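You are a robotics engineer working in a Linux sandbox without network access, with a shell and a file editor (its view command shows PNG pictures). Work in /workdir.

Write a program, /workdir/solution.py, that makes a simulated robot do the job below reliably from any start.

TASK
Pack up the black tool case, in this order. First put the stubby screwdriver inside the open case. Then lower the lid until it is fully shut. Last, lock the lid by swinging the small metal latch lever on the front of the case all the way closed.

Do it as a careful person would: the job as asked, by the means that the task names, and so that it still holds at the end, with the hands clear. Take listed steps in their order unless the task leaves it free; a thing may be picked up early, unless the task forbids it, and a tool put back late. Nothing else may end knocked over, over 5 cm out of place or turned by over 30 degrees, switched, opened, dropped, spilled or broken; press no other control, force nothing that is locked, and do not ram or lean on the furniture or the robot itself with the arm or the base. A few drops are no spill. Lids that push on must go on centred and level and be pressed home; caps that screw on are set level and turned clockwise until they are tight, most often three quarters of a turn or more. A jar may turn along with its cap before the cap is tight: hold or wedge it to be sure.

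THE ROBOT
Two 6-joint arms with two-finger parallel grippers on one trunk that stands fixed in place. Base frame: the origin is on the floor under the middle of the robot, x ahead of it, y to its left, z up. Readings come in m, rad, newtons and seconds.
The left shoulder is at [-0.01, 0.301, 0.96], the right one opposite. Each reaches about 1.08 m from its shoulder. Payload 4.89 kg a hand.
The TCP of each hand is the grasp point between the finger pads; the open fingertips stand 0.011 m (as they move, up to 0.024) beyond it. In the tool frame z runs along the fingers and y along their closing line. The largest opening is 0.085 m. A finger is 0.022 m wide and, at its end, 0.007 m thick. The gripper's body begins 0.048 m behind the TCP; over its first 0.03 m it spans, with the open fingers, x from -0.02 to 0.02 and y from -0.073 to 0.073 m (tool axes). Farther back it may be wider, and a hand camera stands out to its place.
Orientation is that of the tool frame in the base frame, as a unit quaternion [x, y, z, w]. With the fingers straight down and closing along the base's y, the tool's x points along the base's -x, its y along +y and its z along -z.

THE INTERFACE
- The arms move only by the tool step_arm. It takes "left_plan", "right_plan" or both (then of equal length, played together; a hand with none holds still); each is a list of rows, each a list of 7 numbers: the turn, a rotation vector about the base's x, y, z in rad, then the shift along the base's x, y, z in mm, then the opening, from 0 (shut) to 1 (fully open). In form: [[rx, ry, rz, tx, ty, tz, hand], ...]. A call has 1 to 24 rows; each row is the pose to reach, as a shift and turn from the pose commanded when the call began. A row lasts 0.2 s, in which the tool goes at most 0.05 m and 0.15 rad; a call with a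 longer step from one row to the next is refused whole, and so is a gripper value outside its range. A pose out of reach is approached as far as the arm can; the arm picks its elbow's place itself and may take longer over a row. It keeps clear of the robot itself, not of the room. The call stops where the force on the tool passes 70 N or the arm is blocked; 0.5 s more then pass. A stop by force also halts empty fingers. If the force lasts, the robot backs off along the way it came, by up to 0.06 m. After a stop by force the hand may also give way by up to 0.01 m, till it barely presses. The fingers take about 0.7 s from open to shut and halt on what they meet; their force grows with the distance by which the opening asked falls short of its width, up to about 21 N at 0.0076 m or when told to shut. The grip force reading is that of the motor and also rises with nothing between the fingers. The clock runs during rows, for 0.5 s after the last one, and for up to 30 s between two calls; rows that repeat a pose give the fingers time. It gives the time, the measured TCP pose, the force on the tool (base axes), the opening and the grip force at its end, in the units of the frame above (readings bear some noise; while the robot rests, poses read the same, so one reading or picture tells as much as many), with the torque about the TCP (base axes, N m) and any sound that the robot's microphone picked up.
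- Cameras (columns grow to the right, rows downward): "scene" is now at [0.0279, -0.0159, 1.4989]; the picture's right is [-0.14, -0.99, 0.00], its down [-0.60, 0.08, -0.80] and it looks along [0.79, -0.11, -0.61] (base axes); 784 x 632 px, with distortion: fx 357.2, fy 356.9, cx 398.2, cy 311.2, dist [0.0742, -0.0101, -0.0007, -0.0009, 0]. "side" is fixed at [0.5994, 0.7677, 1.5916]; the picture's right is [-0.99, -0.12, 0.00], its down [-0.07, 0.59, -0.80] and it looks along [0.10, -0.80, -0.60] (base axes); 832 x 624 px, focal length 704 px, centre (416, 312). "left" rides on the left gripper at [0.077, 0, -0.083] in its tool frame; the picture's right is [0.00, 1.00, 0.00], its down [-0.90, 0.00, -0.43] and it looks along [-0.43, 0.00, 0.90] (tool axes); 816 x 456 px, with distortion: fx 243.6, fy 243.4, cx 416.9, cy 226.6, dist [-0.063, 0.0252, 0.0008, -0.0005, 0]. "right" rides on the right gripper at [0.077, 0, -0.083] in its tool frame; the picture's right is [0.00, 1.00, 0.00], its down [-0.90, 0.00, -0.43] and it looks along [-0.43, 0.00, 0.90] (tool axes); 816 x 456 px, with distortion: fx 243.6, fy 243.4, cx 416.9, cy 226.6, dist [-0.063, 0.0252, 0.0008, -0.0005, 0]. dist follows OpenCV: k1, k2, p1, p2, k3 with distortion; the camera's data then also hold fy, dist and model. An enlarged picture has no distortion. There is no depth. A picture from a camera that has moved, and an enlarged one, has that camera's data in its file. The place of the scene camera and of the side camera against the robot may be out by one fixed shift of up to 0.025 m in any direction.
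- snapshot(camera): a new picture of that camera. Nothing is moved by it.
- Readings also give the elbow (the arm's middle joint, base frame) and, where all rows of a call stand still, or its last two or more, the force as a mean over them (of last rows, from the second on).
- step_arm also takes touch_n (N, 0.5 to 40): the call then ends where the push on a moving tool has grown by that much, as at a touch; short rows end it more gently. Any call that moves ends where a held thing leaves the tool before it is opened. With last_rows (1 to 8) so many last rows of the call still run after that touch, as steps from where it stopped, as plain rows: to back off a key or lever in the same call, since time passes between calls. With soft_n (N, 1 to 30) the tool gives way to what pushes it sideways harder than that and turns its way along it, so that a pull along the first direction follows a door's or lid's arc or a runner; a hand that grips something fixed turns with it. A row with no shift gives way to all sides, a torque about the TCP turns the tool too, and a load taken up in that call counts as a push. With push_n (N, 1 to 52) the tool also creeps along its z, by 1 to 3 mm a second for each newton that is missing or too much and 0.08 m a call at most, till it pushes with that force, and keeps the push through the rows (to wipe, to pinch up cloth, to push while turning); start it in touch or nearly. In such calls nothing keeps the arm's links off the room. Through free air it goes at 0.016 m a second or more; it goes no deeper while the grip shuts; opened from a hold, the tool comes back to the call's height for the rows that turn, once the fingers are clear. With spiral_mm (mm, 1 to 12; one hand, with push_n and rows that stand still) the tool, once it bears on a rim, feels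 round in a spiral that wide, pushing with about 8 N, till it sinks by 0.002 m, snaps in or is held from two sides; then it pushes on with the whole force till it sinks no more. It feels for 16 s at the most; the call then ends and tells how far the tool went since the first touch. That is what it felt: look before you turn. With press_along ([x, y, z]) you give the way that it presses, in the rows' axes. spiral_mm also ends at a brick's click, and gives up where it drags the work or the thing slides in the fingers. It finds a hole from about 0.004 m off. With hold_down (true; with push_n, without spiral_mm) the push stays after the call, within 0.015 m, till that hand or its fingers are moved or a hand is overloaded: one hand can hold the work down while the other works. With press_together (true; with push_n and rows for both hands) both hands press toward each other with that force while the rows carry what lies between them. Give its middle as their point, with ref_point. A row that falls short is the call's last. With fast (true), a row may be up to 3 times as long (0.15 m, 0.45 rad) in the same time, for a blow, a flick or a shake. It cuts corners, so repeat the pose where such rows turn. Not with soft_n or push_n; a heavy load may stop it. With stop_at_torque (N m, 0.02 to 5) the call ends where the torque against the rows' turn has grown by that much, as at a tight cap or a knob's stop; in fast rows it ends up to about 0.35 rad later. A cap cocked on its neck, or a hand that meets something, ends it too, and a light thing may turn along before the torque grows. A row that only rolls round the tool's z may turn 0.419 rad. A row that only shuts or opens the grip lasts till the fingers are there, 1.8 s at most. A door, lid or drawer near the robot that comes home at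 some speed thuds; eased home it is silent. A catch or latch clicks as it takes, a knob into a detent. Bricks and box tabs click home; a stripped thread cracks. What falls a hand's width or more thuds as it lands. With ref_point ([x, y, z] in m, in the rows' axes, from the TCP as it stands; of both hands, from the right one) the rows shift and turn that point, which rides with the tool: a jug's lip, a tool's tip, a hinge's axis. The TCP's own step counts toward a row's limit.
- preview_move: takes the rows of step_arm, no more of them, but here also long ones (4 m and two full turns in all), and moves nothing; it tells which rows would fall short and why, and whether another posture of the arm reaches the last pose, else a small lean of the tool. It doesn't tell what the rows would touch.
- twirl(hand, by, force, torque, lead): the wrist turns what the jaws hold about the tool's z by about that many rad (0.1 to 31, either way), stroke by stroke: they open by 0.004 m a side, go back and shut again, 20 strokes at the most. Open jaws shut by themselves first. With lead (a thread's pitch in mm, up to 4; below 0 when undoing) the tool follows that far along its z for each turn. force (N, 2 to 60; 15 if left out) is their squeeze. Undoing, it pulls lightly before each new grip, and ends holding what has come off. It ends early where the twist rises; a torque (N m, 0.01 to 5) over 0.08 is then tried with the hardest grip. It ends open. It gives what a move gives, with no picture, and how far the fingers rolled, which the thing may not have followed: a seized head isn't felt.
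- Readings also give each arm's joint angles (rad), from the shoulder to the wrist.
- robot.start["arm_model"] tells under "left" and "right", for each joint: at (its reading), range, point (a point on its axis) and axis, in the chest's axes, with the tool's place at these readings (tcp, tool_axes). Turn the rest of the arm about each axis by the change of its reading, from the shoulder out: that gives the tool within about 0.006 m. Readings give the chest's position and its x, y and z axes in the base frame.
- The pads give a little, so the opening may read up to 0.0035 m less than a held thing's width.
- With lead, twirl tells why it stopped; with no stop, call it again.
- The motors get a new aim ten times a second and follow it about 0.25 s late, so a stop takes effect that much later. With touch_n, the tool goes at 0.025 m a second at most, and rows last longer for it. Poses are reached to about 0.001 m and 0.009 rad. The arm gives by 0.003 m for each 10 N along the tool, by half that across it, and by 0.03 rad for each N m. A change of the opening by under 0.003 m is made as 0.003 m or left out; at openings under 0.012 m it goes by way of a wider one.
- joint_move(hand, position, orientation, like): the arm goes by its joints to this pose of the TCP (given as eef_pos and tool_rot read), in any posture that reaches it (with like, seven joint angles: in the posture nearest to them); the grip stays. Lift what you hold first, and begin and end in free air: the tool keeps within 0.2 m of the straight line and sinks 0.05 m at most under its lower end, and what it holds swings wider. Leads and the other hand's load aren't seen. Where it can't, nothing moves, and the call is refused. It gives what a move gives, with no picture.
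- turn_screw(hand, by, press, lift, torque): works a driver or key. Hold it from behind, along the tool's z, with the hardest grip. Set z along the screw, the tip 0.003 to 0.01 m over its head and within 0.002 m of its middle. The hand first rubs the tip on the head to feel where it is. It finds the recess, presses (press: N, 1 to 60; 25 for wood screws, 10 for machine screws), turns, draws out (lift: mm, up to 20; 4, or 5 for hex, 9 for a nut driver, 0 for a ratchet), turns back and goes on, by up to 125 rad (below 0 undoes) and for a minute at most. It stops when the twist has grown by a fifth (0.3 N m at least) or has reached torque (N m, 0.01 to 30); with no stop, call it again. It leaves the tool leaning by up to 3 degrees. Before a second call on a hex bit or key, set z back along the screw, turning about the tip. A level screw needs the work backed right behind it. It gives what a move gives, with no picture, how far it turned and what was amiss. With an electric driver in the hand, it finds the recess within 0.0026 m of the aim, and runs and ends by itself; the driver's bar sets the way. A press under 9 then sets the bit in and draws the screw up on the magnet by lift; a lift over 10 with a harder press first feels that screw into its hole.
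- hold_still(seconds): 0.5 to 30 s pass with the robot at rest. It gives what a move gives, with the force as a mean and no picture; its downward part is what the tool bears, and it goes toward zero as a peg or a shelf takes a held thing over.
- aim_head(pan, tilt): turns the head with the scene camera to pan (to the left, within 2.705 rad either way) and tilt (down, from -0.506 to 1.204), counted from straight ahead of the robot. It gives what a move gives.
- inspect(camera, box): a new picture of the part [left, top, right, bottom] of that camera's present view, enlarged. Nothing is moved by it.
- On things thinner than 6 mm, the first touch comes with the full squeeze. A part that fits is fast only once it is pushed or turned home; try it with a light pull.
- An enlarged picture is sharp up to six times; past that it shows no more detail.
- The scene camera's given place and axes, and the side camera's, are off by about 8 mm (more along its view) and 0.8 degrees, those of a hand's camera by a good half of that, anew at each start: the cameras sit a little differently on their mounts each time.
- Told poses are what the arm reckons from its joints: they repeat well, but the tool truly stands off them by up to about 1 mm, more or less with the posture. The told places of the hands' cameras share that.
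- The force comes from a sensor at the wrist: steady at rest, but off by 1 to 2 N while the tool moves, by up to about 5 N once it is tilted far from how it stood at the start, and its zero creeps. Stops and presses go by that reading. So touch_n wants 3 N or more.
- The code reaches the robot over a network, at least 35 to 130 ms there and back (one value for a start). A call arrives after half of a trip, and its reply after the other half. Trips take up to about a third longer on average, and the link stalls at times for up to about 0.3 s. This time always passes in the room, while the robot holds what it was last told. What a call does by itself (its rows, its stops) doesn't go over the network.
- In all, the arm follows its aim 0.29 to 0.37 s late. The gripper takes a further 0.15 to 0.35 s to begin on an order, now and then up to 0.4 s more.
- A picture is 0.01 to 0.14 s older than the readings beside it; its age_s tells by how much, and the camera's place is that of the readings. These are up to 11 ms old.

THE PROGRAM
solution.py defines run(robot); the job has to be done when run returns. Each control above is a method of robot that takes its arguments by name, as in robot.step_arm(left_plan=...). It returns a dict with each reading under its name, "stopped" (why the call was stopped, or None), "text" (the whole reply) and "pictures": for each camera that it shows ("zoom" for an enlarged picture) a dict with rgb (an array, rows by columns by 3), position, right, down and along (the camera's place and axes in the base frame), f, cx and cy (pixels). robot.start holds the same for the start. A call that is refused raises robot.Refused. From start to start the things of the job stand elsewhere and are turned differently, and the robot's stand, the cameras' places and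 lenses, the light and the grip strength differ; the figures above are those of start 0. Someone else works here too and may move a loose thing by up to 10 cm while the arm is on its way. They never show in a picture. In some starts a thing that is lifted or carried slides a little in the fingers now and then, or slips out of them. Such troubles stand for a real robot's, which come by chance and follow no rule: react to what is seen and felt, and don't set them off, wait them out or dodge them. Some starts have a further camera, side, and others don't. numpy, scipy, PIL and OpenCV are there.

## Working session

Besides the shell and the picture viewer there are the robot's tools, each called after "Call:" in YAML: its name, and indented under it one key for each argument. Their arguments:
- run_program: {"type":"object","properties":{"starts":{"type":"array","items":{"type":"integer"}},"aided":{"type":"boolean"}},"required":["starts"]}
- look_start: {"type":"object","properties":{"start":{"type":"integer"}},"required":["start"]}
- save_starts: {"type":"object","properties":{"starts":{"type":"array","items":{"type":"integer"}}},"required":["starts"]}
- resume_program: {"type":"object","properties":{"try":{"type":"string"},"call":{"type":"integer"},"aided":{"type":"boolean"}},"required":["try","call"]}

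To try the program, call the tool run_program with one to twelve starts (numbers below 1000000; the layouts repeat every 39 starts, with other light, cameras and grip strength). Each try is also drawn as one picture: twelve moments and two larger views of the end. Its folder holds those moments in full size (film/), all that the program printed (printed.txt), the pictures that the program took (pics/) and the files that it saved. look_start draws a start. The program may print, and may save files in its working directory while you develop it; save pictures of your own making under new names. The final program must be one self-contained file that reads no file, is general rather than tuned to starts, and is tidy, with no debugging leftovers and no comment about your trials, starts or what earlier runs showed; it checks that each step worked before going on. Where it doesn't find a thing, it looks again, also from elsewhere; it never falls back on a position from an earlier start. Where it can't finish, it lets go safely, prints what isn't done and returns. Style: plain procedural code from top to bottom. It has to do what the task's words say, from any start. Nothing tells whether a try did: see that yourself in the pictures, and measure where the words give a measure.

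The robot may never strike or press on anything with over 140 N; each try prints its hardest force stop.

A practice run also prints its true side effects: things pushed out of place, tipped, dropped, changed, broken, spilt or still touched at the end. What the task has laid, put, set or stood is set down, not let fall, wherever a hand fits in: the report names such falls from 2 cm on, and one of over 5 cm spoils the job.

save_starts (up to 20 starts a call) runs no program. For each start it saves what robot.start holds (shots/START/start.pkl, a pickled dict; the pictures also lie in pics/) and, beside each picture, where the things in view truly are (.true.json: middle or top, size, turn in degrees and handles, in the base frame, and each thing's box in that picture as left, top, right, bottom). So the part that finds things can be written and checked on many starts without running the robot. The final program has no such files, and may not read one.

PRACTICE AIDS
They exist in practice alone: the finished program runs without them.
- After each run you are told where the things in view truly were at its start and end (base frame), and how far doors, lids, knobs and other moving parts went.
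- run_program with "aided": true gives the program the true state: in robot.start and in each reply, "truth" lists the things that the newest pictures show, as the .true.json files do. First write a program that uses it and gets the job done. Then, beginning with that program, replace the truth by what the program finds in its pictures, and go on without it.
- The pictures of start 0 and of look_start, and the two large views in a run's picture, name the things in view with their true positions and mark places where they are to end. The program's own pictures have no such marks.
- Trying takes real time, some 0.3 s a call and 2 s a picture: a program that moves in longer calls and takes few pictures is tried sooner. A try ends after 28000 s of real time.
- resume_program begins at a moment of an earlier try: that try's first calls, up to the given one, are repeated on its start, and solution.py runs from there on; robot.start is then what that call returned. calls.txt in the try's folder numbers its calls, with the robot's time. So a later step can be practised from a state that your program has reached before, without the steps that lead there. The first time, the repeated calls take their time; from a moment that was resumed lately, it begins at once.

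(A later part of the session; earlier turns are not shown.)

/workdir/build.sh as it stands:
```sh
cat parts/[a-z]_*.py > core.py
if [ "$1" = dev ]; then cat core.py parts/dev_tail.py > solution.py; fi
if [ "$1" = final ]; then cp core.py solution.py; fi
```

Call:
run_program:
  starts: [0,10]
  aided: true

```text
start 0: the program ran to its end; ended at 289 s after 117 calls; force stops 0; side effects: none; picture: runs/016_start0/film.png
truly, at the start (base frame, m): stubby screwdriver middle [0.99, 0.236, 0.776], turned 59.0 degrees; tool case top [0.97, -0.15, 0.768], turned -90.0 degrees; tool case lid middle [1.093, -0.15, 1.001], turned to 80.0 degrees (shut 0.0, open 105.0); tool case latch middle [0.843, -0.319, 0.858], turned to 80.0 degrees (shut 0.0, open 80.0)
truly, at the end (base frame, m): stubby screwdriver middle [0.965, -0.091, 0.784], turned -46.0 degrees; tool case top [0.97, -0.15, 0.768], turned -90.0 degrees; tool case lid middle [0.969, -0.15, 0.907], turned to -0.0 degrees (shut 0.0, open 105.0); tool case latch middle [0.843, -0.29, 0.881], turned to -0.0 degrees (shut 0.0, open 80.0)
truly, parts that move: tool case lid turns from 0 (shut) to 105 (open) degrees: 80 at the start, -0 to 80.1 on the way, -0 at the end; tool case latch turns from 0 (shut) to 80 (open) degrees: 80 at the start, -0 to 80 on the way, -0 at the end
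Done: the screwdriver is in the case, the lid is shut and the latch is closed.

start 10: the program ran to its end; ended at 279 s after 116 calls; force stops 0; side effects: none; picture: runs/016_start10/film.png
truly, at the start (base frame, m): stubby screwdriver middle [0.941, 0.254, 0.776], turned 7.0 degrees; tool case top [0.77, -0.1, 0.768], turned -90.0 degrees; tool case lid middle [0.893, -0.1, 1.001], turned to 80.0 degrees (shut 0.0, open 105.0); tool case latch middle [0.643, -0.269, 0.858], turned to 80.0 degrees (shut 0.0, open 80.0)
truly, at the end (base frame, m): stubby screwdriver middle [0.786, -0.061, 0.784], turned 46.0 degrees; tool case top [0.77, -0.1, 0.768], turned -90.0 degrees; tool case lid middle [0.769, -0.1, 0.907], turned to -0.0 degrees (shut 0.0, open 105.0); tool case latch middle [0.643, -0.24, 0.881], turned to -0.0 degrees (shut 0.0, open 80.0)
truly, parts that move: tool case lid turns from 0 (shut) to 105 (open) degrees: 80 at the start, -0 to 80.1 on the way, -0 at the end; tool case latch turns from 0 (shut) to 80 (open) degrees: 80 at the start, -0 to 80 on the way, -0 at the end
Done: the screwdriver is in the case, the lid is shut and the latch is closed.
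```

```bash
cd /workdir && for s in 0 10; do echo == $s; awk '/^shut_lid/{f=1} f' runs/016_start$s/log.txt | grep -E "TRUTH|->|T[0-9]+ " | cut -c1-170; done
```

```text
== 0
    173.8 R 14 T4 [ 1.049  -0.1512  1.1422] F [-1.5, 0.4, 1.1] w 0.0236  
    TRUTH ['tool case lid', [[1.062, -0.15, 1.138]], 80.1]
    TRUTH ['tool case lid', [[0.867, -0.15, 1.016]], 27.3]
    TRUTH ['tool case lid', [[0.833, -0.15, 0.929]], 6.4]
    TRUTH ['tool case lid', [[0.831, -0.15, 0.915]], 3.3]
    189.6 R 23 T10 [ 0.8187 -0.151   0.9202] F [-2.4, 0.4, 1.4] w 0.008  
    TRUTH ['tool case lid', [[0.829, -0.15, 0.906]], 1.2]
    TRUTH ['tool case lid', [[0.829, -0.15, 0.9]], -0.0]
  -> None  cpu 0.2
    -> ([ 0.9686 -0.1513  0.76   -0.0022  0.0039], 0.9718)  cpu 1.2
  -> True  cpu 1.7
-> True  cpu 1.9
  -> ([-0.122  -0.141   0.0905], 1.3963)  cpu 0.8
    222.3 R 15 T4 [ 0.8134 -0.3244  0.8372] F [-1.5, 0.0, 1.1] w 0.0  
    TRUTH ['tool case latch', [[0.836, -0.308, 0.875]], 35.9]
    227.9 R 24 T5 [ 0.8136 -0.3241  0.8726] F [-1.5, -0.8, 0.4] w 0.0  
    TRUTH ['tool case latch', [[0.836, -0.303, 0.878]], 25.1]
    230.0 R 7 T5 [ 0.8136 -0.3207  0.8786] F [-1.6, -0.9, 1.5] w 0.0  
    TRUTH ['tool case latch', [[0.836, -0.303, 0.878]], 25.0]
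    231.4 R 3 T5 [ 0.8135 -0.3206  0.8784] F [-1.6, -1.0, 1.5] w 0.0  
  -> None  cpu 0.1
  -> ([-0.122  -0.1405  0.091 ], 0.4538)  cpu 0.8
    -> ([ 0.9685 -0.1513  0.76   -0.002   0.0038], 0.9766)  cpu 1.3
  -> True  cpu 1.6
  -> ([-0.122  -0.1415  0.0905], 0.4363)  cpu 0.8
    265.4 R 15 T4 [ 0.8136 -0.3246  0.8375] F [-1.6, -0.3, 1.1] w 0.0  
    271.0 R 24 T5 [ 0.8133 -0.3243  0.8726] F [-1.3, 0.1, 0.8] w 0.0  
    TRUTH ['tool case latch', [[0.836, -0.291, 0.881]], -0.0]
    275.8 R 24 T5 [ 0.8134 -0.307   0.8889] F [-1.6, -1.3, 1.0] w 0.0 stopped in row 21 (right hand): touch 
    277.5 R 13 T5 [ 0.8133 -0.3069  0.8898] F [-1.4, -1.3, 1.3] w 0.0 stopped in row 5 (right hand): touch 
  -> None  cpu 0.1
  -> ([-0.122 -0.141  0.091], 0.0000)  cpu 0.8
-> True  cpu 5.4
== 10
    160.5 R 15 T4 [ 0.8496 -0.1013  1.1428] F [-0.4, -0.7, 1.0] w 0.0239  
    TRUTH ['tool case lid', [[0.862, -0.1, 1.138]], 80.1]
    TRUTH ['tool case lid', [[0.667, -0.1, 1.016]], 27.3]
    TRUTH ['tool case lid', [[0.662, -0.1, 1.007]], 25.1]
    TRUTH ['tool case lid', [[0.662, -0.1, 1.007]], 25.0]
    176.3 R 23 T10 [ 0.6497 -0.1008  1.0121] F [-0.4, -0.4, 1.5] w 0.0076  
    TRUTH ['tool case lid', [[0.658, -0.1, 1.0]], 23.1]
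    TRUTH ['tool case lid', [[0.629, -0.1, 0.9]], -0.0]
  -> None  cpu 0.2
    -> ([ 0.7607 -0.1016  0.7601 -0.0027  0.4492], 0.4359)  cpu 2.0
    -> ([ 0.769  -0.1013  0.7601 -0.0001  0.0043], 0.9667)  cpu 1.1
  -> True  cpu 3.5
-> True  cpu 3.7
  -> ([-0.122  -0.1415  0.091 ], 1.3963)  cpu 0.8
    209.7 R 14 T4 [ 0.6141 -0.2751  0.8371] F [-0.4, -1.3, 0.9] w 0.0  
    TRUTH ['tool case latch', [[0.636, -0.258, 0.875]], 36.2]
    215.2 R 24 T5 [ 0.6141 -0.2745  0.8736] F [-0.6, -1.5, -0.6] w 0.0  
    TRUTH ['tool case latch', [[0.636, -0.254, 0.878]], 27.4]
    217.4 R 7 T5 [ 0.6141 -0.2719  0.879 ] F [-0.4, -1.1, -0.8] w 0.0  
    TRUTH ['tool case latch', [[0.636, -0.253, 0.878]], 24.8]
    218.7 R 3 T5 [ 0.6152 -0.2705  0.8795] F [0.1, -1.1, 0.5] w 0.0  
    220.1 R 3 T5 [ 0.614  -0.2706  0.8794] F [0.5, -0.3, 0.7] w 0.0  
    221.4 R 3 T5 [ 0.6139 -0.2717  0.8793] F [0.0, -0.7, 0.7] w 0.0  
  -> None  cpu 0.1
  -> ([-0.122  -0.141   0.0915], 0.4363)  cpu 0.8
    -> ([ 0.7688 -0.1011  0.7601 -0.0005  0.0034], 0.9810)  cpu 1.2
  -> True  cpu 1.6
  -> ([-0.122  -0.1415  0.0915], 0.4363)  cpu 0.7
    253.6 R 14 T4 [ 0.6136 -0.2745  0.8381] F [0.0, -0.9, 0.7] w 0.0  
    259.1 R 24 T5 [ 0.6142 -0.2743  0.8741] F [0.1, -1.2, 1.0] w 0.0  
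    TRUTH ['tool case latch', [[0.636, -0.241, 0.881]], -0.0]
    264.1 R 24 T5 [ 0.6139 -0.2565  0.8901] F [-0.2, -2.1, -0.4] w 0.0 stopped in row 21 (right hand): touch 
    265.4 R 12 T5 [ 0.6141 -0.2566  0.8911] F [-0.8, -2.1, 0.1] w 0.0 stopped in row 3 (right hand): touch 
    266.8 R 12 T5 [ 0.614  -0.2566  0.8908] F [-0.6, -1.0, 1.2] w 0.0 stopped in row 4 (right hand): touch 
  -> None  cpu 0.1
  -> ([-0.122  -0.1415  0.092 ], 0.0000)  cpu 0.8
-> True  cpu 5.3
```

```bash
cd /workdir && sh build.sh final && awk 'length>120' solution.py; grep -nE "truth|pickle|open\(|DEV|hack|start [0-9]" solution.py; tail -5 solution.py; wc -l solution.py; md5sum solution.py; cp solution.py final_v1.py
```

```text
        print("Not done: the latch is not closed.")
    else:
        print("Done: the screwdriver is in the case, the lid is shut and the latch is closed.")
    for hand in SIDE:
        park(robot, hand, case)
992 solution.py
38b608570e90f8f318999954168fba0a  solution.py
```

Call:
run_program:
  starts: [242,243,248,249,252,253,254,255,257,267,269,271]

```text
start 242: the program ran to its end; ended at 359 s after 131 calls; force stops 0; side effects: none; picture: runs/017_start242/film.png
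truly, at the start (base frame, m): stubby screwdriver middle [0.85, 0.337, 0.776], turned 97.0 degrees; tool case top [0.97, -0.15, 0.768], turned -90.0 degrees; tool case lid middle [1.093, -0.15, 1.001], turned to 80.0 degrees (shut 0.0, open 105.0); tool case latch middle [0.843, -0.319, 0.858], turned to 80.0 degrees (shut 0.0, open 80.0)
truly, at the end (base frame, m): stubby screwdriver middle [1.007, -0.112, 0.784], turned 47.0 degrees; tool case top [0.97, -0.15, 0.768], turned -90.0 degrees; tool case lid middle [0.969, -0.15, 0.907], turned to -0.0 degrees (shut 0.0, open 105.0); tool case latch middle [0.843, -0.29, 0.881], turned to -0.0 degrees (shut 0.0, open 80.0)
truly, parts that move: tool case lid turns from 0 (shut) to 105 (open) degrees: 80 at the start, -0 to 80.3 on the way, -0 at the end; tool case latch turns from 0 (shut) to 80 (open) degrees: 80 at the start, -0 to 80 on the way, -0 at the end
Done: the screwdriver is in the case, the lid is shut and the latch is closed.

start 243: the program ran to its end; ended at 231 s after 93 calls; force stops 0; side effects: none; picture: runs/017_start243/film.png
truly, at the start (base frame, m): stubby screwdriver middle [0.994, 0.131, 0.776], turned 45.0 degrees; tool case top [0.92, -0.15, 0.768], turned -90.0 degrees; tool case lid middle [1.043, -0.15, 1.001], turned to 80.0 degrees (shut 0.0, open 105.0); tool case latch middle [0.793, -0.319, 0.858], turned to 80.0 degrees (shut 0.0, open 80.0)
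truly, at the end (base frame, m): stubby screwdriver middle [0.959, -0.125, 0.784], turned 35.0 degrees; tool case top [0.92, -0.15, 0.768], turned -90.0 degrees; tool case lid middle [0.919, -0.15, 0.907], turned to -0.0 degrees (shut 0.0, open 105.0); tool case latch middle [0.793, -0.29, 0.881], turned to -0.0 degrees (shut 0.0, open 80.0)
truly, parts that move: tool case lid turns from 0 (shut) to 105 (open) degrees: 80 at the start, -0 to 80.3 on the way, -0 at the end; tool case latch turns from 0 (shut) to 80 (open) degrees: 80 at the start, -0 to 80 on the way, -0 at the end
Done: the screwdriver is in the case, the lid is shut and the latch is closed.

start 248: the program ran to its end; ended at 232 s after 93 calls; force stops 0; side effects: none; picture: runs/017_start248/film.png
truly, at the start (base frame, m): stubby screwdriver middle [0.728, 0.491, 0.776], turned 131.0 degrees; tool case top [0.87, -0.05, 0.768], turned -90.0 degrees; tool case lid middle [0.993, -0.05, 1.001], turned to 80.0 degrees (shut 0.0, open 105.0); tool case latch middle [0.743, -0.219, 0.858], turned to 80.0 degrees (shut 0.0, open 80.0)
truly, at the end (base frame, m): stubby screwdriver middle [0.854, 0.014, 0.784], turned 106.0 degrees; tool case top [0.87, -0.05, 0.768], turned -90.0 degrees; tool case lid middle [0.869, -0.05, 0.907], turned to -0.0 degrees (shut 0.0, open 105.0); tool case latch middle [0.743, -0.19, 0.881], turned to -0.0 degrees (shut 0.0, open 80.0)
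truly, parts that move: tool case lid turns from 0 (shut) to 105 (open) degrees: 80 at the start, -0 to 80.3 on the way, -0 at the end; tool case latch turns from 0 (shut) to 80 (open) degrees: 80 at the start, -0 to 80 on the way, -0 at the end
Done: the screwdriver is in the case, the lid is shut and the latch is closed.

start 249: the program ran to its end; ended at 237 s after 93 calls; force stops 0; side effects: none; picture: runs/017_start249/film.png
truly, at the start (base frame, m): stubby screwdriver middle [0.877, 0.17, 0.776], turned -19.0 degrees; tool case top [0.87, -0.1, 0.768], turned -90.0 degrees; tool case lid middle [0.993, -0.1, 1.001], turned to 80.0 degrees (shut 0.0, open 105.0); tool case latch middle [0.743, -0.269, 0.858], turned to 80.0 degrees (shut 0.0, open 80.0)
truly, at the end (base frame, m): stubby screwdriver middle [0.894, -0.101, 0.784], turned -61.0 degrees; tool case top [0.87, -0.1, 0.768], turned -90.0 degrees; tool case lid middle [0.869, -0.1, 0.907], turned to -0.0 degrees (shut 0.0, open 105.0); tool case latch middle [0.743, -0.24, 0.881], turned to -0.0 degrees (shut 0.0, open 80.0)
truly, parts that move: tool case lid turns from 0 (shut) to 105 (open) degrees: 80 at the start, -0 to 80.3 on the way, -0 at the end; tool case latch turns from 0 (shut) to 80 (open) degrees: 80 at the start, -0 to 80 on the way, -0 at the end
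Done: the screwdriver is in the case, the lid is shut and the latch is closed.

start 252: the program ran to its end; ended at 261 s after 100 calls; force stops 0; side effects: none; picture: runs/017_start252/film.png
truly, at the start (base frame, m): stubby screwdriver middle [1.024, 0.262, 0.776], turned 23.0 degrees; tool case top [0.92, -0.15, 0.768], turned -90.0 degrees; tool case lid middle [1.043, -0.15, 1.001], turned to 80.0 degrees (shut 0.0, open 105.0); tool case latch middle [0.793, -0.319, 0.858], turned to 80.0 degrees (shut 0.0, open 80.0)
truly, at the end (base frame, m): stubby screwdriver middle [0.945, -0.13, 0.784], turned -53.0 degrees; tool case top [0.92, -0.15, 0.768], turned -90.0 degrees; tool case lid middle [0.919, -0.15, 0.907], turned to -0.0 degrees (shut 0.0, open 105.0); tool case latch middle [0.793, -0.29, 0.881], turned to -0.0 degrees (shut 0.0, open 80.0)
truly, parts that move: tool case lid turns from 0 (shut) to 105 (open) degrees: 80 at the start, -0 to 80.1 on the way, -0 at the end; tool case latch turns from 0 (shut) to 80 (open) degrees: 80 at the start, -0 to 80 on the way, -0 at the end
Done: the screwdriver is in the case, the lid is shut and the latch is closed.

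start 253: the program ran to its end; ended at 256 s after 103 calls; force stops 0; side effects: none; picture: runs/017_start253/film.png
truly, at the start (base frame, m): stubby screwdriver middle [0.79, 0.18, 0.776], turned 115.0 degrees; tool case top [0.77, -0.1, 0.768], turned -90.0 degrees; tool case lid middle [0.893, -0.1, 1.001], turned to 80.0 degrees (shut 0.0, open 105.0); tool case latch middle [0.643, -0.269, 0.858], turned to 80.0 degrees (shut 0.0, open 80.0)
truly, at the end (base frame, m): stubby screwdriver middle [0.757, -0.054, 0.784], turned 112.0 degrees; tool case top [0.77, -0.1, 0.768], turned -90.0 degrees; tool case lid middle [0.769, -0.1, 0.907], turned to -0.0 degrees (shut 0.0, open 105.0); tool case latch middle [0.643, -0.24, 0.881], turned to -0.0 degrees (shut 0.0, open 80.0)
truly, parts that move: tool case lid turns from 0 (shut) to 105 (open) degrees: 80 at the start, -0 to 80.1 on the way, -0 at the end; tool case latch turns from 0 (shut) to 80 (open) degrees: 80 at the start, -0 to 80 on the way, -0 at the end
Done: the screwdriver is in the case, the lid is shut and the latch is closed.

start 254: the program ran to its end; ended at 247 s after 95 calls; force stops 0; side effects: none; picture: runs/017_start254/film.png
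truly, at the start (base frame, m): stubby screwdriver middle [0.957, 0.221, 0.776], turned -174.0 degrees; tool case top [0.87, -0.05, 0.768], turned -90.0 degrees; tool case lid middle [0.993, -0.05, 1.001], turned to 80.0 degrees (shut 0.0, open 105.0); tool case latch middle [0.743, -0.219, 0.858], turned to 80.0 degrees (shut 0.0, open 80.0)
truly, at the end (base frame, m): stubby screwdriver middle [0.872, 0.018, 0.784], turned 101.0 degrees; tool case top [0.87, -0.05, 0.768], turned -90.0 degrees; tool case lid middle [0.869, -0.05, 0.907], turned to -0.0 degrees (shut 0.0, open 105.0); tool case latch middle [0.743, -0.19, 0.881], turned to -0.0 degrees (shut 0.0, open 80.0)
truly, parts that move: tool case lid turns from 0 (shut) to 105 (open) degrees: 80 at the start, -0 to 80.2 on the way, -0 at the end; tool case latch turns from 0 (shut) to 80 (open) degrees: 80 at the start, -0 to 80 on the way, -0 at the end
Done: the screwdriver is in the case, the lid is shut and the latch is closed.

start 255: the program ran to its end; ended at 229 s after 93 calls; force stops 0; side effects: none; picture: runs/017_start255/film.png
truly, at the start (base frame, m): stubby screwdriver middle [0.986, 0.348, 0.776], turned -115.0 degrees; tool case top [0.92, -0.05, 0.768], turned -90.0 degrees; tool case lid middle [1.043, -0.05, 1.001], turned to 80.0 degrees (shut 0.0, open 105.0); tool case latch middle [0.793, -0.219, 0.858], turned to 80.0 degrees (shut 0.0, open 80.0)
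truly, at the end (base frame, m): stubby screwdriver middle [0.899, -0.024, 0.784], turned -151.0 degrees; tool case top [0.92, -0.05, 0.768], turned -90.0 degrees; tool case lid middle [0.919, -0.05, 0.907], turned to -0.0 degrees (shut 0.0, open 105.0); tool case latch middle [0.793, -0.19, 0.881], turned to -0.0 degrees (shut 0.0, open 80.0)
truly, parts that move: tool case lid turns from 0 (shut) to 105 (open) degrees: 80 at the start, -0 to 80.4 on the way, -0 at the end; tool case latch turns from 0 (shut) to 80 (open) degrees: 80 at the start, -0 to 80 on the way, -0 at the end
Done: the screwdriver is in the case, the lid is shut and the latch is closed.

start 257: the program ran to its end; ended at 236 s after 93 calls; force stops 0; side effects: none; picture: runs/017_start257/film.png
truly, at the start (base frame, m): stubby screwdriver middle [0.95, 0.2, 0.776], turned -90.0 degrees; tool case top [0.97, -0.15, 0.768], turned -90.0 degrees; tool case lid middle [1.093, -0.15, 1.001], turned to 80.0 degrees (shut 0.0, open 105.0); tool case latch middle [0.843, -0.319, 0.858], turned to 80.0 degrees (shut 0.0, open 80.0)
truly, at the end (base frame, m): stubby screwdriver middle [0.965, -0.09, 0.784], turned -47.0 degrees; tool case top [0.97, -0.15, 0.768], turned -90.0 degrees; tool case lid middle [0.969, -0.15, 0.907], turned to -0.0 degrees (shut 0.0, open 105.0); tool case latch middle [0.843, -0.29, 0.881], turned to -0.0 degrees (shut 0.0, open 80.0)
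truly, parts that move: tool case lid turns from 0 (shut) to 105 (open) degrees: 80 at the start, -0 to 80.2 on the way, -0 at the end; tool case latch turns from 0 (shut) to 80 (open) degrees: 80 at the start, -0 to 80 on the way, -0 at the end
Done: the screwdriver is in the case, the lid is shut and the latch is closed.

start 267: the program ran to its end; ended at 317 s after 126 calls; force stops 0; side effects: none; picture: runs/017_start267/film.png
truly, at the start (base frame, m): stubby screwdriver middle [0.721, 0.127, 0.776], turned 161.0 degrees; tool case top [0.82, -0.15, 0.768], turned -90.0 degrees; tool case lid middle [0.943, -0.15, 1.001], turned to 80.0 degrees (shut 0.0, open 105.0); tool case latch middle [0.693, -0.319, 0.858], turned to 80.0 degrees (shut 0.0, open 80.0)
truly, at the end (base frame, m): stubby screwdriver middle [0.807, -0.103, 0.784], turned 115.0 degrees; tool case top [0.82, -0.15, 0.768], turned -90.0 degrees; tool case lid middle [0.819, -0.15, 0.907], turned to -0.0 degrees (shut 0.0, open 105.0); tool case latch middle [0.693, -0.29, 0.881], turned to -0.0 degrees (shut 0.0, open 80.0)
truly, parts that move: tool case lid turns from 0 (shut) to 105 (open) degrees: 80 at the start, 0 to 80.3 on the way, -0 at the end; tool case latch turns from 0 (shut) to 80 (open) degrees: 80 at the start, -0 to 80 on the way, -0 at the end
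Done: the screwdriver is in the case, the lid is shut and the latch is closed.

start 269: the program ran to its end; ended at 234 s after 93 calls; force stops 0; side effects: none; picture: runs/017_start269/film.png
truly, at the start (base frame, m): stubby screwdriver middle [0.991, 0.386, 0.776], turned 170.0 degrees; tool case top [0.82, -0.1, 0.768], turned -90.0 degrees; tool case lid middle [0.943, -0.1, 1.001], turned to 80.0 degrees (shut 0.0, open 105.0); tool case latch middle [0.693, -0.269, 0.858], turned to 80.0 degrees (shut 0.0, open 80.0)
truly, at the end (base frame, m): stubby screwdriver middle [0.81, -0.055, 0.784], turned 105.0 degrees; tool case top [0.82, -0.1, 0.768], turned -90.0 degrees; tool case lid middle [0.819, -0.1, 0.907], turned to -0.0 degrees (shut 0.0, open 105.0); tool case latch middle [0.693, -0.24, 0.881], turned to -0.0 degrees (shut 0.0, open 80.0)
truly, parts that move: tool case lid turns from 0 (shut) to 105 (open) degrees: 80 at the start, -0 to 80.2 on the way, -0 at the end; tool case latch turns from 0 (shut) to 80 (open) degrees: 80 at the start, -0 to 80 on the way, -0 at the end
Done: the screwdriver is in the case, the lid is shut and the latch is closed.

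start 271: the program ran to its end; ended at 230 s after 92 calls; force stops 0; side effects: none; picture: runs/017_start271/film.png
truly, at the start (base frame, m): stubby screwdriver middle [0.69, 0.407, 0.776], turned -7.0 degrees; tool case top [0.82, -0.1, 0.768], turned -90.0 degrees; tool case lid middle [0.943, -0.1, 1.001], turned to 80.0 degrees (shut 0.0, open 105.0); tool case latch middle [0.693, -0.269, 0.858], turned to 80.0 degrees (shut 0.0, open 80.0)
truly, at the end (base frame, m): stubby screwdriver middle [0.816, -0.083, 0.784], turned -75.0 degrees; tool case top [0.82, -0.1, 0.768], turned -90.0 degrees; tool case lid middle [0.819, -0.1, 0.907], turned to -0.0 degrees (shut 0.0, open 105.0); tool case latch middle [0.693, -0.24, 0.881], turned to -0.0 degrees (shut 0.0, open 80.0)
truly, parts that move: tool case lid turns from 0 (shut) to 105 (open) degrees: 80 at the start, -0 to 80.1 on the way, -0 at the end; tool case latch turns from 0 (shut) to 80 (open) degrees: 80 at the start, -0 to 80 on the way, -0 at the end
Done: the screwdriver is in the case, the lid is shut and the latch is closed.
```

```bash
cd /workdir && ls runs/017_start242; head -5 runs/017_start242/calls.txt | cut -c1-250; for d in runs/017_*; do echo $d $(grep -ciE "left the tool" $d/calls.txt) $(grep -ciE "thud" $d/calls.txt); done; sed -n 36,90p runs/017_start242/calls.txt | cut -c1-160
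```

```text
calls.txt
film
film.png
pics
printed.txt
solution.py
1 4.2 s step_arm
2 7.1 s step_arm
3 8.4 s aim_head
4 8.5 s snapshot
5 10.0 s snapshot
runs/017_start242 0 0
runs/017_start243 0 0
runs/017_start248 0 0
runs/017_start249 0 0
runs/017_start252 0 0
runs/017_start253 0 0
runs/017_start254 0 0
runs/017_start255 0 0
runs/017_start257 0 0
runs/017_start267 0 0
runs/017_start269 0 0
runs/017_start271 0 0
36 90.9 s inspect
37 100.3 s step_arm
38 100.5 s snapshot
39 100.6 s inspect
40 104.9 s step_arm
41 105.0 s snapshot
42 105.2 s inspect
43 113.0 s step_arm
44 120.2 s step_arm
45 121.8 s step_arm
46 121.9 s snapshot
47 122.0 s inspect
48 129.7 s step_arm
49 132.1 s step_arm
50 134.4 s step_arm
51 136.2 s step_arm
52 141.9 s step_arm
53 143.5 s step_arm
54 148.5 s step_arm
55 148.6 s snapshot
56 148.7 s inspect
57 157.3 s step_arm
58 164.6 s step_arm
59 167.0 s step_arm
60 167.1 s snapshot
61 167.2 s inspect
62 173.8 s step_arm
63 175.5 s step_arm
64 177.7 s step_arm
65 183.3 s step_arm
66 185.4 s step_arm
67 190.2 s step_arm
68 190.3 s snapshot
69 190.4 s inspect
70 198.4 s step_arm
71 204.8 s step_arm
72 206.4 s step_arm
73 206.5 s snapshot
74 206.6 s inspect
75 213.0 s step_arm
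76 214.9 s step_arm
77 217.3 s step_arm
78 221.0 s step_arm
79 227.5 s step_arm
80 232.3 s step_arm
81 234.3 s step_arm
82 236.6 s step_arm
83 242.2 s step_arm
84 243.4 s step_arm
85 249.0 s step_arm
86 251.2 s step_arm
87 251.3 s snapshot
88 251.4 s inspect
89 259.4 s step_arm
90 261.6 s step_arm
```

View /workdir/runs/017_start242/film.png

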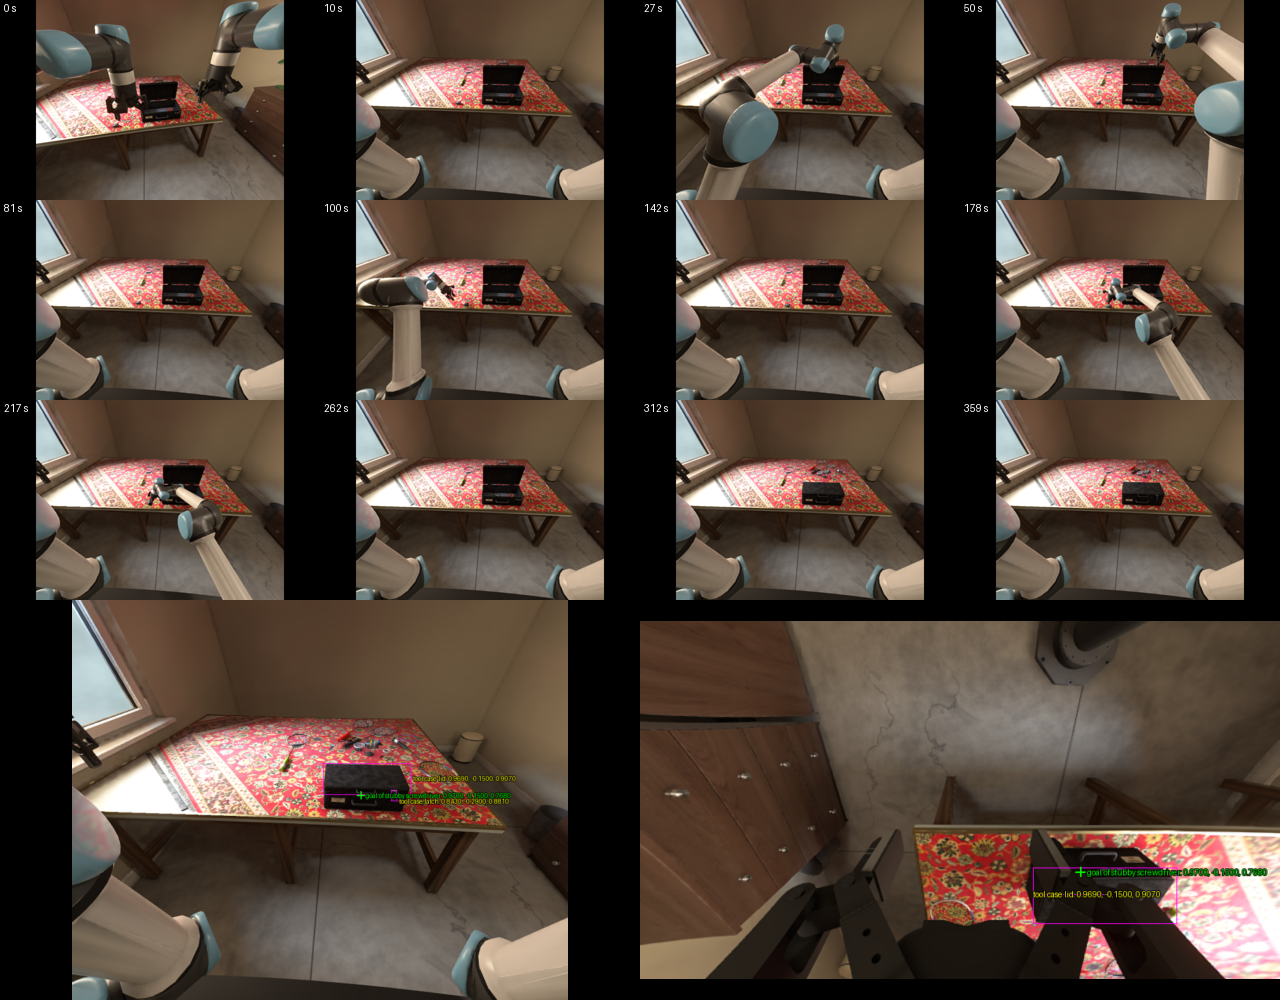

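```bash
cd /workdir && ls runs/017_start242/pics | tr '\n' ' '; echo; sed -n 34,100p runs/017_start267/calls.txt | tr '\n' ';'; python3 - <<'E'
import glob,cv2,numpy as np
rows=[]
for s in (242,267):
    fs=sorted(glob.glob(f'runs/017_start{s}/pics/*zoom*.png'))[8:17]
    print([f.split('/')[-1] for f in fs])
    ims=[]
    for f in fs[:8]:
        im=cv2.imread(f); h,w=im.shape[:2]; k=min(390/w,290/h); im=cv2.resize(im,None,fx=k,fy=k,interpolation=cv2.INTER_AREA)
        c=np.zeros((295,395,3),np.uint8); c[:im.shape[0],:im.shape[1]]=im; cv2.putText(c,f'{s} '+f.split('/')[-1][:3],(4,18),0,0.6,(0,255,0),2); ims.append(c)
    rows+= [np.hstack(ims[:4]),np.hstack(ims[4:8])]
cv2.imwrite('sheet17.png',np.vstack(rows))
E
```

```text
000_left.json 000_left.png 000_right.json 000_right.png 000_scene.json 000_scene.png 000_side.json 000_side.png 005_scene.json 005_scene.png 006_scene.json 006_scene.png 007_zoom.json 007_zoom.png 010_left.json 010_left.png 011_zoom.json 011_zoom.png 014_left.json 014_left.png 015_zoom.json 015_zoom.png 018_left.json 018_left.png 019_zoom.json 019_zoom.png 025_right.json 025_right.png 026_zoom.json 026_zoom.png 028_right.json 028_right.png 029_zoom.json 029_zoom.png 033_right.json 033_right.png 034_zoom.json 034_zoom.png 042_scene.json 042_scene.png 043_zoom.json 043_zoom.png 046_left.json 046_left.png 047_zoom.json 047_zoom.png 050_left.json 050_left.png 051_zoom.json 051_zoom.png 053_left.json 053_left.png 054_zoom.json 054_zoom.png 060_right.json 060_right.png 061_zoom.json 061_zoom.png 071_left.json 071_left.png 072_zoom.json 072_zoom.png 078_right.json 078_right.png 079_zoom.json 079_zoom.png 088_left.json 088_left.png 089_zoom.json 089_zoom.png 094_right.json 094_right.png 095_zoom.json 095_zoom.png 111_left.json 111_left.png 112_zoom.json 112_zoom.png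 115_scene.json 115_scene.png 116_zoom.json 116_zoom.png 118_right.json 118_right.png 119_zoom.json 119_zoom.png 121_right.json 121_right.png 122_zoom.json 122_zoom.png 135_scene.json 135_scene.png 136_zoom.json 136_zoom.png 138_right.json 138_right.png 139_zoom.json 139_zoom.png 141_right.json 141_right.png 142_zoom.json 142_zoom.png 144_right.json 144_right.png 145_zoom.json 145_zoom.png 157_right.json 157_right.png 158_zoom.json 158_zoom.png 
34 81.4 s inspect;35 91.0 s step_arm;36 91.0 s snapshot;37 91.1 s inspect;38 99.5 s step_arm;39 102.1 s step_arm;40 102.2 s snapshot;41 102.2 s inspect;42 108.3 s step_arm;43 110.2 s step_arm;44 111.9 s step_arm;45 114.0 s step_arm;46 117.5 s step_arm;47 117.6 s snapshot;48 117.7 s inspect;49 126.1 s step_arm;50 127.2 s step_arm;51 127.2 s snapshot;52 127.3 s inspect;53 131.5 s step_arm;54 131.6 s snapshot;55 131.7 s inspect;56 136.1 s step_arm;57 136.1 s snapshot;58 136.2 s inspect;59 143.9 s step_arm;60 149.2 s step_arm;61 149.2 s snapshot;62 149.3 s inspect;63 155.5 s step_arm;64 157.4 s step_arm;65 159.5 s step_arm;66 165.1 s step_arm;67 167.8 s step_arm;68 172.3 s step_arm;69 172.3 s snapshot;70 172.4 s inspect;71 179.2 s step_arm;72 179.2 s snapshot;73 179.3 s inspect;74 185.7 s step_arm;75 187.8 s step_arm;76 189.8 s step_arm;77 193.1 s step_arm;78 199.3 s step_arm;79 204.0 s step_arm;80 205.7 s step_arm;81 208.0 s step_arm;82 213.0 s step_arm;83 213.0 s snapshot;84 213.1 s inspect;85 221.7 s step_arm;86 223.5 s step_arm;87 223.6 s snapshot;88 223.7 s inspect;89 227.8 s step_arm;90 227.9 s snapshot;91 227.9 s inspect;92 232.4 s step_arm;93 232.4 s snapshot;94 232.5 s inspect;95 240.4 s step_arm;96 243.9 s step_arm;97 247.6 s step_arm;98 250.1 s step_arm;99 255.6 s step_arm;100 259.4 s step_arm;['047_zoom.png', '051_zoom.png',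 '054_zoom.png', '061_zoom.png', '072_zoom.png', '079_zoom.png', '089_zoom.png', '095_zoom.png', '112_zoom.png']
['049_zoom.png', '054_zoom.png', '063_zoom.png', '068_zoom.png', '071_zoom.png', '075_zoom.png', '080_zoom.png', '090_zoom.png', '094_zoom.png']
```

View /workdir/sheet17.png

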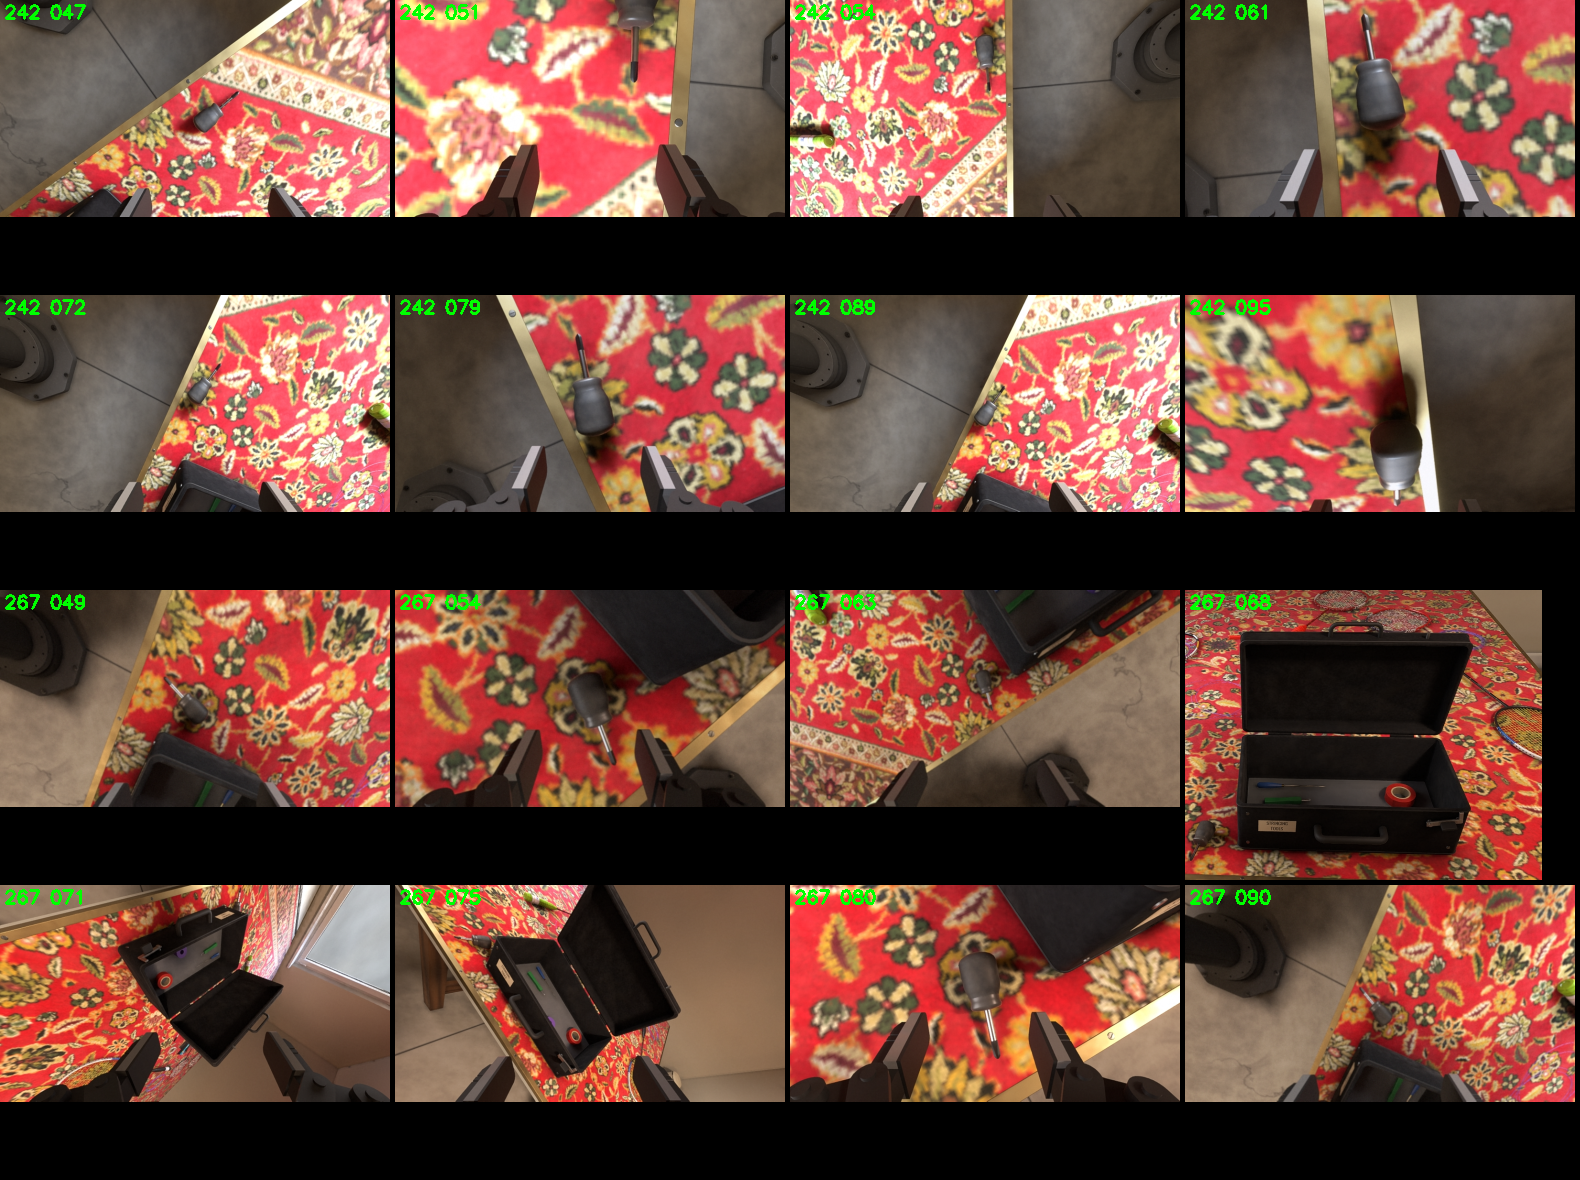

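```bash
cd /workdir && cat > solution.py <<'E'
def run(robot):
    s = robot.start
    print({k: v for k, v in s.items() if any(w in k for w in ('eef', 'rot', 'force', 'width', 'stopped', 'heard', 'time'))})
    for c in ('left', 'right'):
        r = robot.snapshot(camera=c)
        print([t for t in r.get('truth', []) if 'stubby' in t['name']])
E
```

```text
(no output)
```

Call:
resume_program:
  try: "017_start242"
  call: 49
  aided: true

```text
start 242: the program ran to its end; ended at 132 s after 2 calls; force stops 0; side effects: driver is still touched; picture: runs/018_start242/film.png
truly, at the start (base frame, m): stubby screwdriver middle [0.85, 0.337, 0.776], turned 97.0 degrees; tool case top [0.97, -0.15, 0.768], turned -90.0 degrees; tool case lid middle [1.093, -0.15, 1.001], turned to 80.0 degrees (shut 0.0, open 105.0); tool case latch middle [0.843, -0.319, 0.858], turned to 80.0 degrees (shut 0.0, open 80.0)
truly, at the end (base frame, m): stubby screwdriver middle [0.828, 0.245, 0.776], turned 95.0 degrees; tool case top [0.97, -0.15, 0.768], turned -90.0 degrees; tool case lid middle [1.093, -0.15, 1.001], turned to 80.0 degrees (shut 0.0, open 105.0); tool case latch middle [0.843, -0.319, 0.858], turned to 80.0 degrees (shut 0.0, open 80.0); spare string hook middle [0.991, -0.04, 0.773], turned -85.0 degrees; spare awl middle [1.04, -0.049, 0.774], turned -90.0 degrees; black tool case middle [0.948, -0.15, 0.82], turned -90.0 degrees; purple overgrip roll middle [0.93, -0.19, 0.781], turned -90.0 degrees
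truly, parts that move: tool case lid turns from 0 (shut) to 105 (open) degrees: 80 at the start, 80 to 80 on the way, 80 at the end; tool case latch turns from 0 (shut) to 80 (open) degrees: 80 at the start, 80 to 80 on the way, 80 at the end
{'stopped': None, 'time_s': 132.1, 'left_eef_pos': [0.4504, 0.6195, 1.25], 'left_tool_rot': [-0.001, 1.0, 0.001, 0.0], 'left_contact_force': [-0.6, 0.1, 0.1], 'left_mean force': [-0.57, -0.02, 0.13], 'left_gripper_width': 0.0851, 'left_finger_force': 0.0, 'right_eef_pos': [0.8302, 0.2118, 0.7874], 'right_tool_rot': [0.718, 0.645, 0.193, -0.175], 'right_contact_force': [-0.4, -0.7, 0.2], 'right_mean force': [-0.45, -0.67, 0.14], 'right_gripper_width': 0.038, 'right_finger_force': 29.6}
[{'name': 'stubby screwdriver', 'centre': [0.828, 0.245, 0.776], 'size': [0.095, 0.036, 0.033], 'yaw': 95.0, 'tilt': 0, 'foot_top_z': [0.76, 0.793], 'handles': [[0.83, 0.219, 0.776]]}]
[{'name': 'stubby screwdriver', 'centre': [0.828, 0.245, 0.776], 'size': [0.095, 0.036, 0.033], 'yaw': 95.0, 'tilt': 0, 'foot_top_z': [0.76, 0.793], 'handles': [[0.83, 0.219, 0.776]]}]
```

Call:
resume_program:
  try: "017_start242"
  call: 48
  aided: true

```text
start 242: the program ran to its end; ended at 130 s after 2 calls; force stops 0; side effects: none; picture: runs/019_start242/film.png
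truly, at the start (base frame, m): stubby screwdriver middle [0.85, 0.337, 0.776], turned 97.0 degrees; tool case top [0.97, -0.15, 0.768], turned -90.0 degrees; tool case lid middle [1.093, -0.15, 1.001], turned to 80.0 degrees (shut 0.0, open 105.0); tool case latch middle [0.843, -0.319, 0.858], turned to 80.0 degrees (shut 0.0, open 80.0)
truly, at the end (base frame, m): stubby screwdriver middle [0.828, 0.245, 0.776], turned 95.0 degrees; tool case top [0.97, -0.15, 0.768], turned -90.0 degrees; tool case lid middle [1.093, -0.15, 1.001], turned to 80.0 degrees (shut 0.0, open 105.0); tool case latch middle [0.843, -0.319, 0.858], turned to 80.0 degrees (shut 0.0, open 80.0); spare string hook middle [0.991, -0.04, 0.773], turned -85.0 degrees; spare awl middle [1.04, -0.049, 0.774], turned -90.0 degrees; black tool case middle [0.948, -0.15, 0.82], turned -90.0 degrees; purple overgrip roll middle [0.93, -0.19, 0.781], turned -90.0 degrees
truly, parts that move: tool case lid turns from 0 (shut) to 105 (open) degrees: 80 at the start, 80 to 80 on the way, 80 at the end; tool case latch turns from 0 (shut) to 80 (open) degrees: 80 at the start, 80 to 80 on the way, 80 at the end
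{'stopped': None, 'time_s': 129.7, 'left_eef_pos': [0.4504, 0.6195, 1.2499], 'left_tool_rot': [-0.001, 1.0, 0.001, 0.0], 'left_contact_force': [-0.5, 0.0, 0.2], 'left_mean force': [-0.55, -0.04, 0.16], 'left_gripper_width': 0.0851, 'left_finger_force': 0.0, 'right_eef_pos': [0.8303, 0.2119, 0.7874], 'right_tool_rot': [0.717, 0.647, 0.192, -0.176], 'right_contact_force': [-0.6, -0.3, 0.1], 'right_mean force': [-0.47, -0.64, 0.3], 'right_gripper_width': 0.058, 'right_finger_force': 0.0}
[{'name': 'stubby screwdriver', 'centre': [0.828, 0.245, 0.776], 'size': [0.095, 0.036, 0.033], 'yaw': 95.0, 'tilt': 0, 'foot_top_z': [0.76, 0.793], 'handles': [[0.83, 0.219, 0.776]]}]
[{'name': 'stubby screwdriver', 'centre': [0.828, 0.245, 0.776], 'size': [0.095, 0.036, 0.033], 'yaw': 95.0, 'tilt': 0, 'foot_top_z': [0.76, 0.793], 'handles': [[0.83, 0.219, 0.776]]}]
```

Call:
resume_program:
  try: "017_start242"
  call: 63
  aided: true

```text
start 242: the program ran to its end; ended at 173 s after 2 calls; force stops 0; side effects: driver was dropped, not set down; stubby screwdriver was let fall 6 cm into its place; picture: runs/020_start242/film.png
truly, at the start (base frame, m): stubby screwdriver middle [0.85, 0.337, 0.776], turned 97.0 degrees; tool case top [0.97, -0.15, 0.768], turned -90.0 degrees; tool case lid middle [1.093, -0.15, 1.001], turned to 80.0 degrees (shut 0.0, open 105.0); tool case latch middle [0.843, -0.319, 0.858], turned to 80.0 degrees (shut 0.0, open 80.0)
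truly, at the end (base frame, m): stubby screwdriver middle [0.822, 0.196, 0.776], turned 90.0 degrees; tool case lid middle [1.093, -0.15, 1.001], turned to 80.0 degrees (shut 0.0, open 105.0); tool case latch middle [0.843, -0.319, 0.858], turned to 80.0 degrees (shut 0.0, open 80.0); spare string hook middle [0.991, -0.04, 0.773], turned -85.0 degrees; spare awl middle [1.04, -0.049, 0.774], turned -90.0 degrees; black tool case middle [0.948, -0.15, 0.82], turned -90.0 degrees
truly, parts that move: tool case lid turns from 0 (shut) to 105 (open) degrees: 80 at the start, 80 to 80 on the way, 80 at the end; tool case latch turns from 0 (shut) to 80 (open) degrees: 80 at the start, 80 to 80 on the way, 80 at the end
{'stopped': None, 'time_s': 173.1, 'left_eef_pos': [0.4496, 0.6198, 1.2498], 'left_tool_rot': [0.001, 1.0, 0.0, -0.001], 'left_contact_force': [-0.2, 0.1, -0.3], 'left_mean force': [-0.25, 0.11, -0.18], 'left_gripper_width': 0.0851, 'left_finger_force': 0.0, 'right_eef_pos': [0.8082, 0.2149, 0.8009], 'right_tool_rot': [0.818, 0.548, 0.143, -0.1], 'right_contact_force': [0.8, -0.4, -0.3], 'right_mean force': [0.83, -0.45, -0.15], 'right_gripper_width': 0.0, 'right_finger_force': 24.2}
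[{'name': 'stubby screwdriver', 'centre': [0.822, 0.196, 0.776], 'size': [0.095, 0.036, 0.033], 'yaw': 90.0, 'tilt': 0, 'foot_top_z': [0.76, 0.793], 'handles': [[0.822, 0.17, 0.776]]}]
[{'name': 'stubby screwdriver', 'centre': [0.822, 0.196, 0.776], 'size': [0.095, 0.036, 0.033], 'yaw': 90.0, 'tilt': 0, 'foot_top_z': [0.76, 0.793], 'handles': [[0.822, 0.17, 0.776]]}]
```

Call:
resume_program:
  try: "017_start242"
  call: 64
  aided: true

```text
start 242: the program ran to its end; ended at 176 s after 2 calls; force stops 0; side effects: driver was dropped, not set down; stubby screwdriver was let fall 6 cm into its place; picture: runs/021_start242/film.png
truly, at the start (base frame, m): stubby screwdriver middle [0.85, 0.337, 0.776], turned 97.0 degrees; tool case top [0.97, -0.15, 0.768], turned -90.0 degrees; tool case lid middle [1.093, -0.15, 1.001], turned to 80.0 degrees (shut 0.0, open 105.0); tool case latch middle [0.843, -0.319, 0.858], turned to 80.0 degrees (shut 0.0, open 80.0)
truly, at the end (base frame, m): stubby screwdriver middle [0.822, 0.196, 0.776], turned 90.0 degrees; tool case top [0.97, -0.15, 0.768], turned -90.0 degrees; tool case lid middle [1.093, -0.15, 1.001], turned to 80.0 degrees (shut 0.0, open 105.0); tool case latch middle [0.843, -0.319, 0.858], turned to 80.0 degrees (shut 0.0, open 80.0); spare string hook middle [0.991, -0.04, 0.773], turned -85.0 degrees; spare awl middle [1.04, -0.049, 0.774], turned -90.0 degrees; black tool case middle [0.948, -0.15, 0.82], turned -90.0 degrees; purple overgrip roll middle [0.93, -0.19, 0.781], turned -90.0 degrees
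truly, parts that move: tool case lid turns from 0 (shut) to 105 (open) degrees: 80 at the start, 80 to 80 on the way, 80 at the end; tool case latch turns from 0 (shut) to 80 (open) degrees: 80 at the start, 80 to 80 on the way, 80 at the end
{'stopped': None, 'time_s': 175.3, 'left_eef_pos': [0.4496, 0.6198, 1.2498], 'left_tool_rot': [0.001, 1.0, 0.0, -0.001], 'left_contact_force': [0.0, 0.1, -0.2], 'left_mean force': [-0.22, 0.07, -0.2], 'left_gripper_width': 0.0851, 'left_finger_force': 0.0, 'right_eef_pos': [0.8024, 0.2027, 0.838], 'right_tool_rot': [0.818, 0.548, 0.142, -0.1], 'right_contact_force': [0.7, -0.4, -0.9], 'right_mean force': [0.46, -0.57, -0.78], 'right_gripper_width': 0.0, 'right_finger_force': 24.2}
[{'name': 'stubby screwdriver', 'centre': [0.822, 0.196, 0.776], 'size': [0.095, 0.036, 0.033], 'yaw': 90.0, 'tilt': 0, 'foot_top_z': [0.76, 0.793], 'handles': [[0.822, 0.17, 0.776]]}]
[{'name': 'stubby screwdriver', 'centre': [0.822, 0.196, 0.776], 'size': [0.095, 0.036, 0.033], 'yaw': 90.0, 'tilt': 0, 'foot_top_z': [0.76, 0.793], 'handles': [[0.822, 0.17, 0.776]]}]
```

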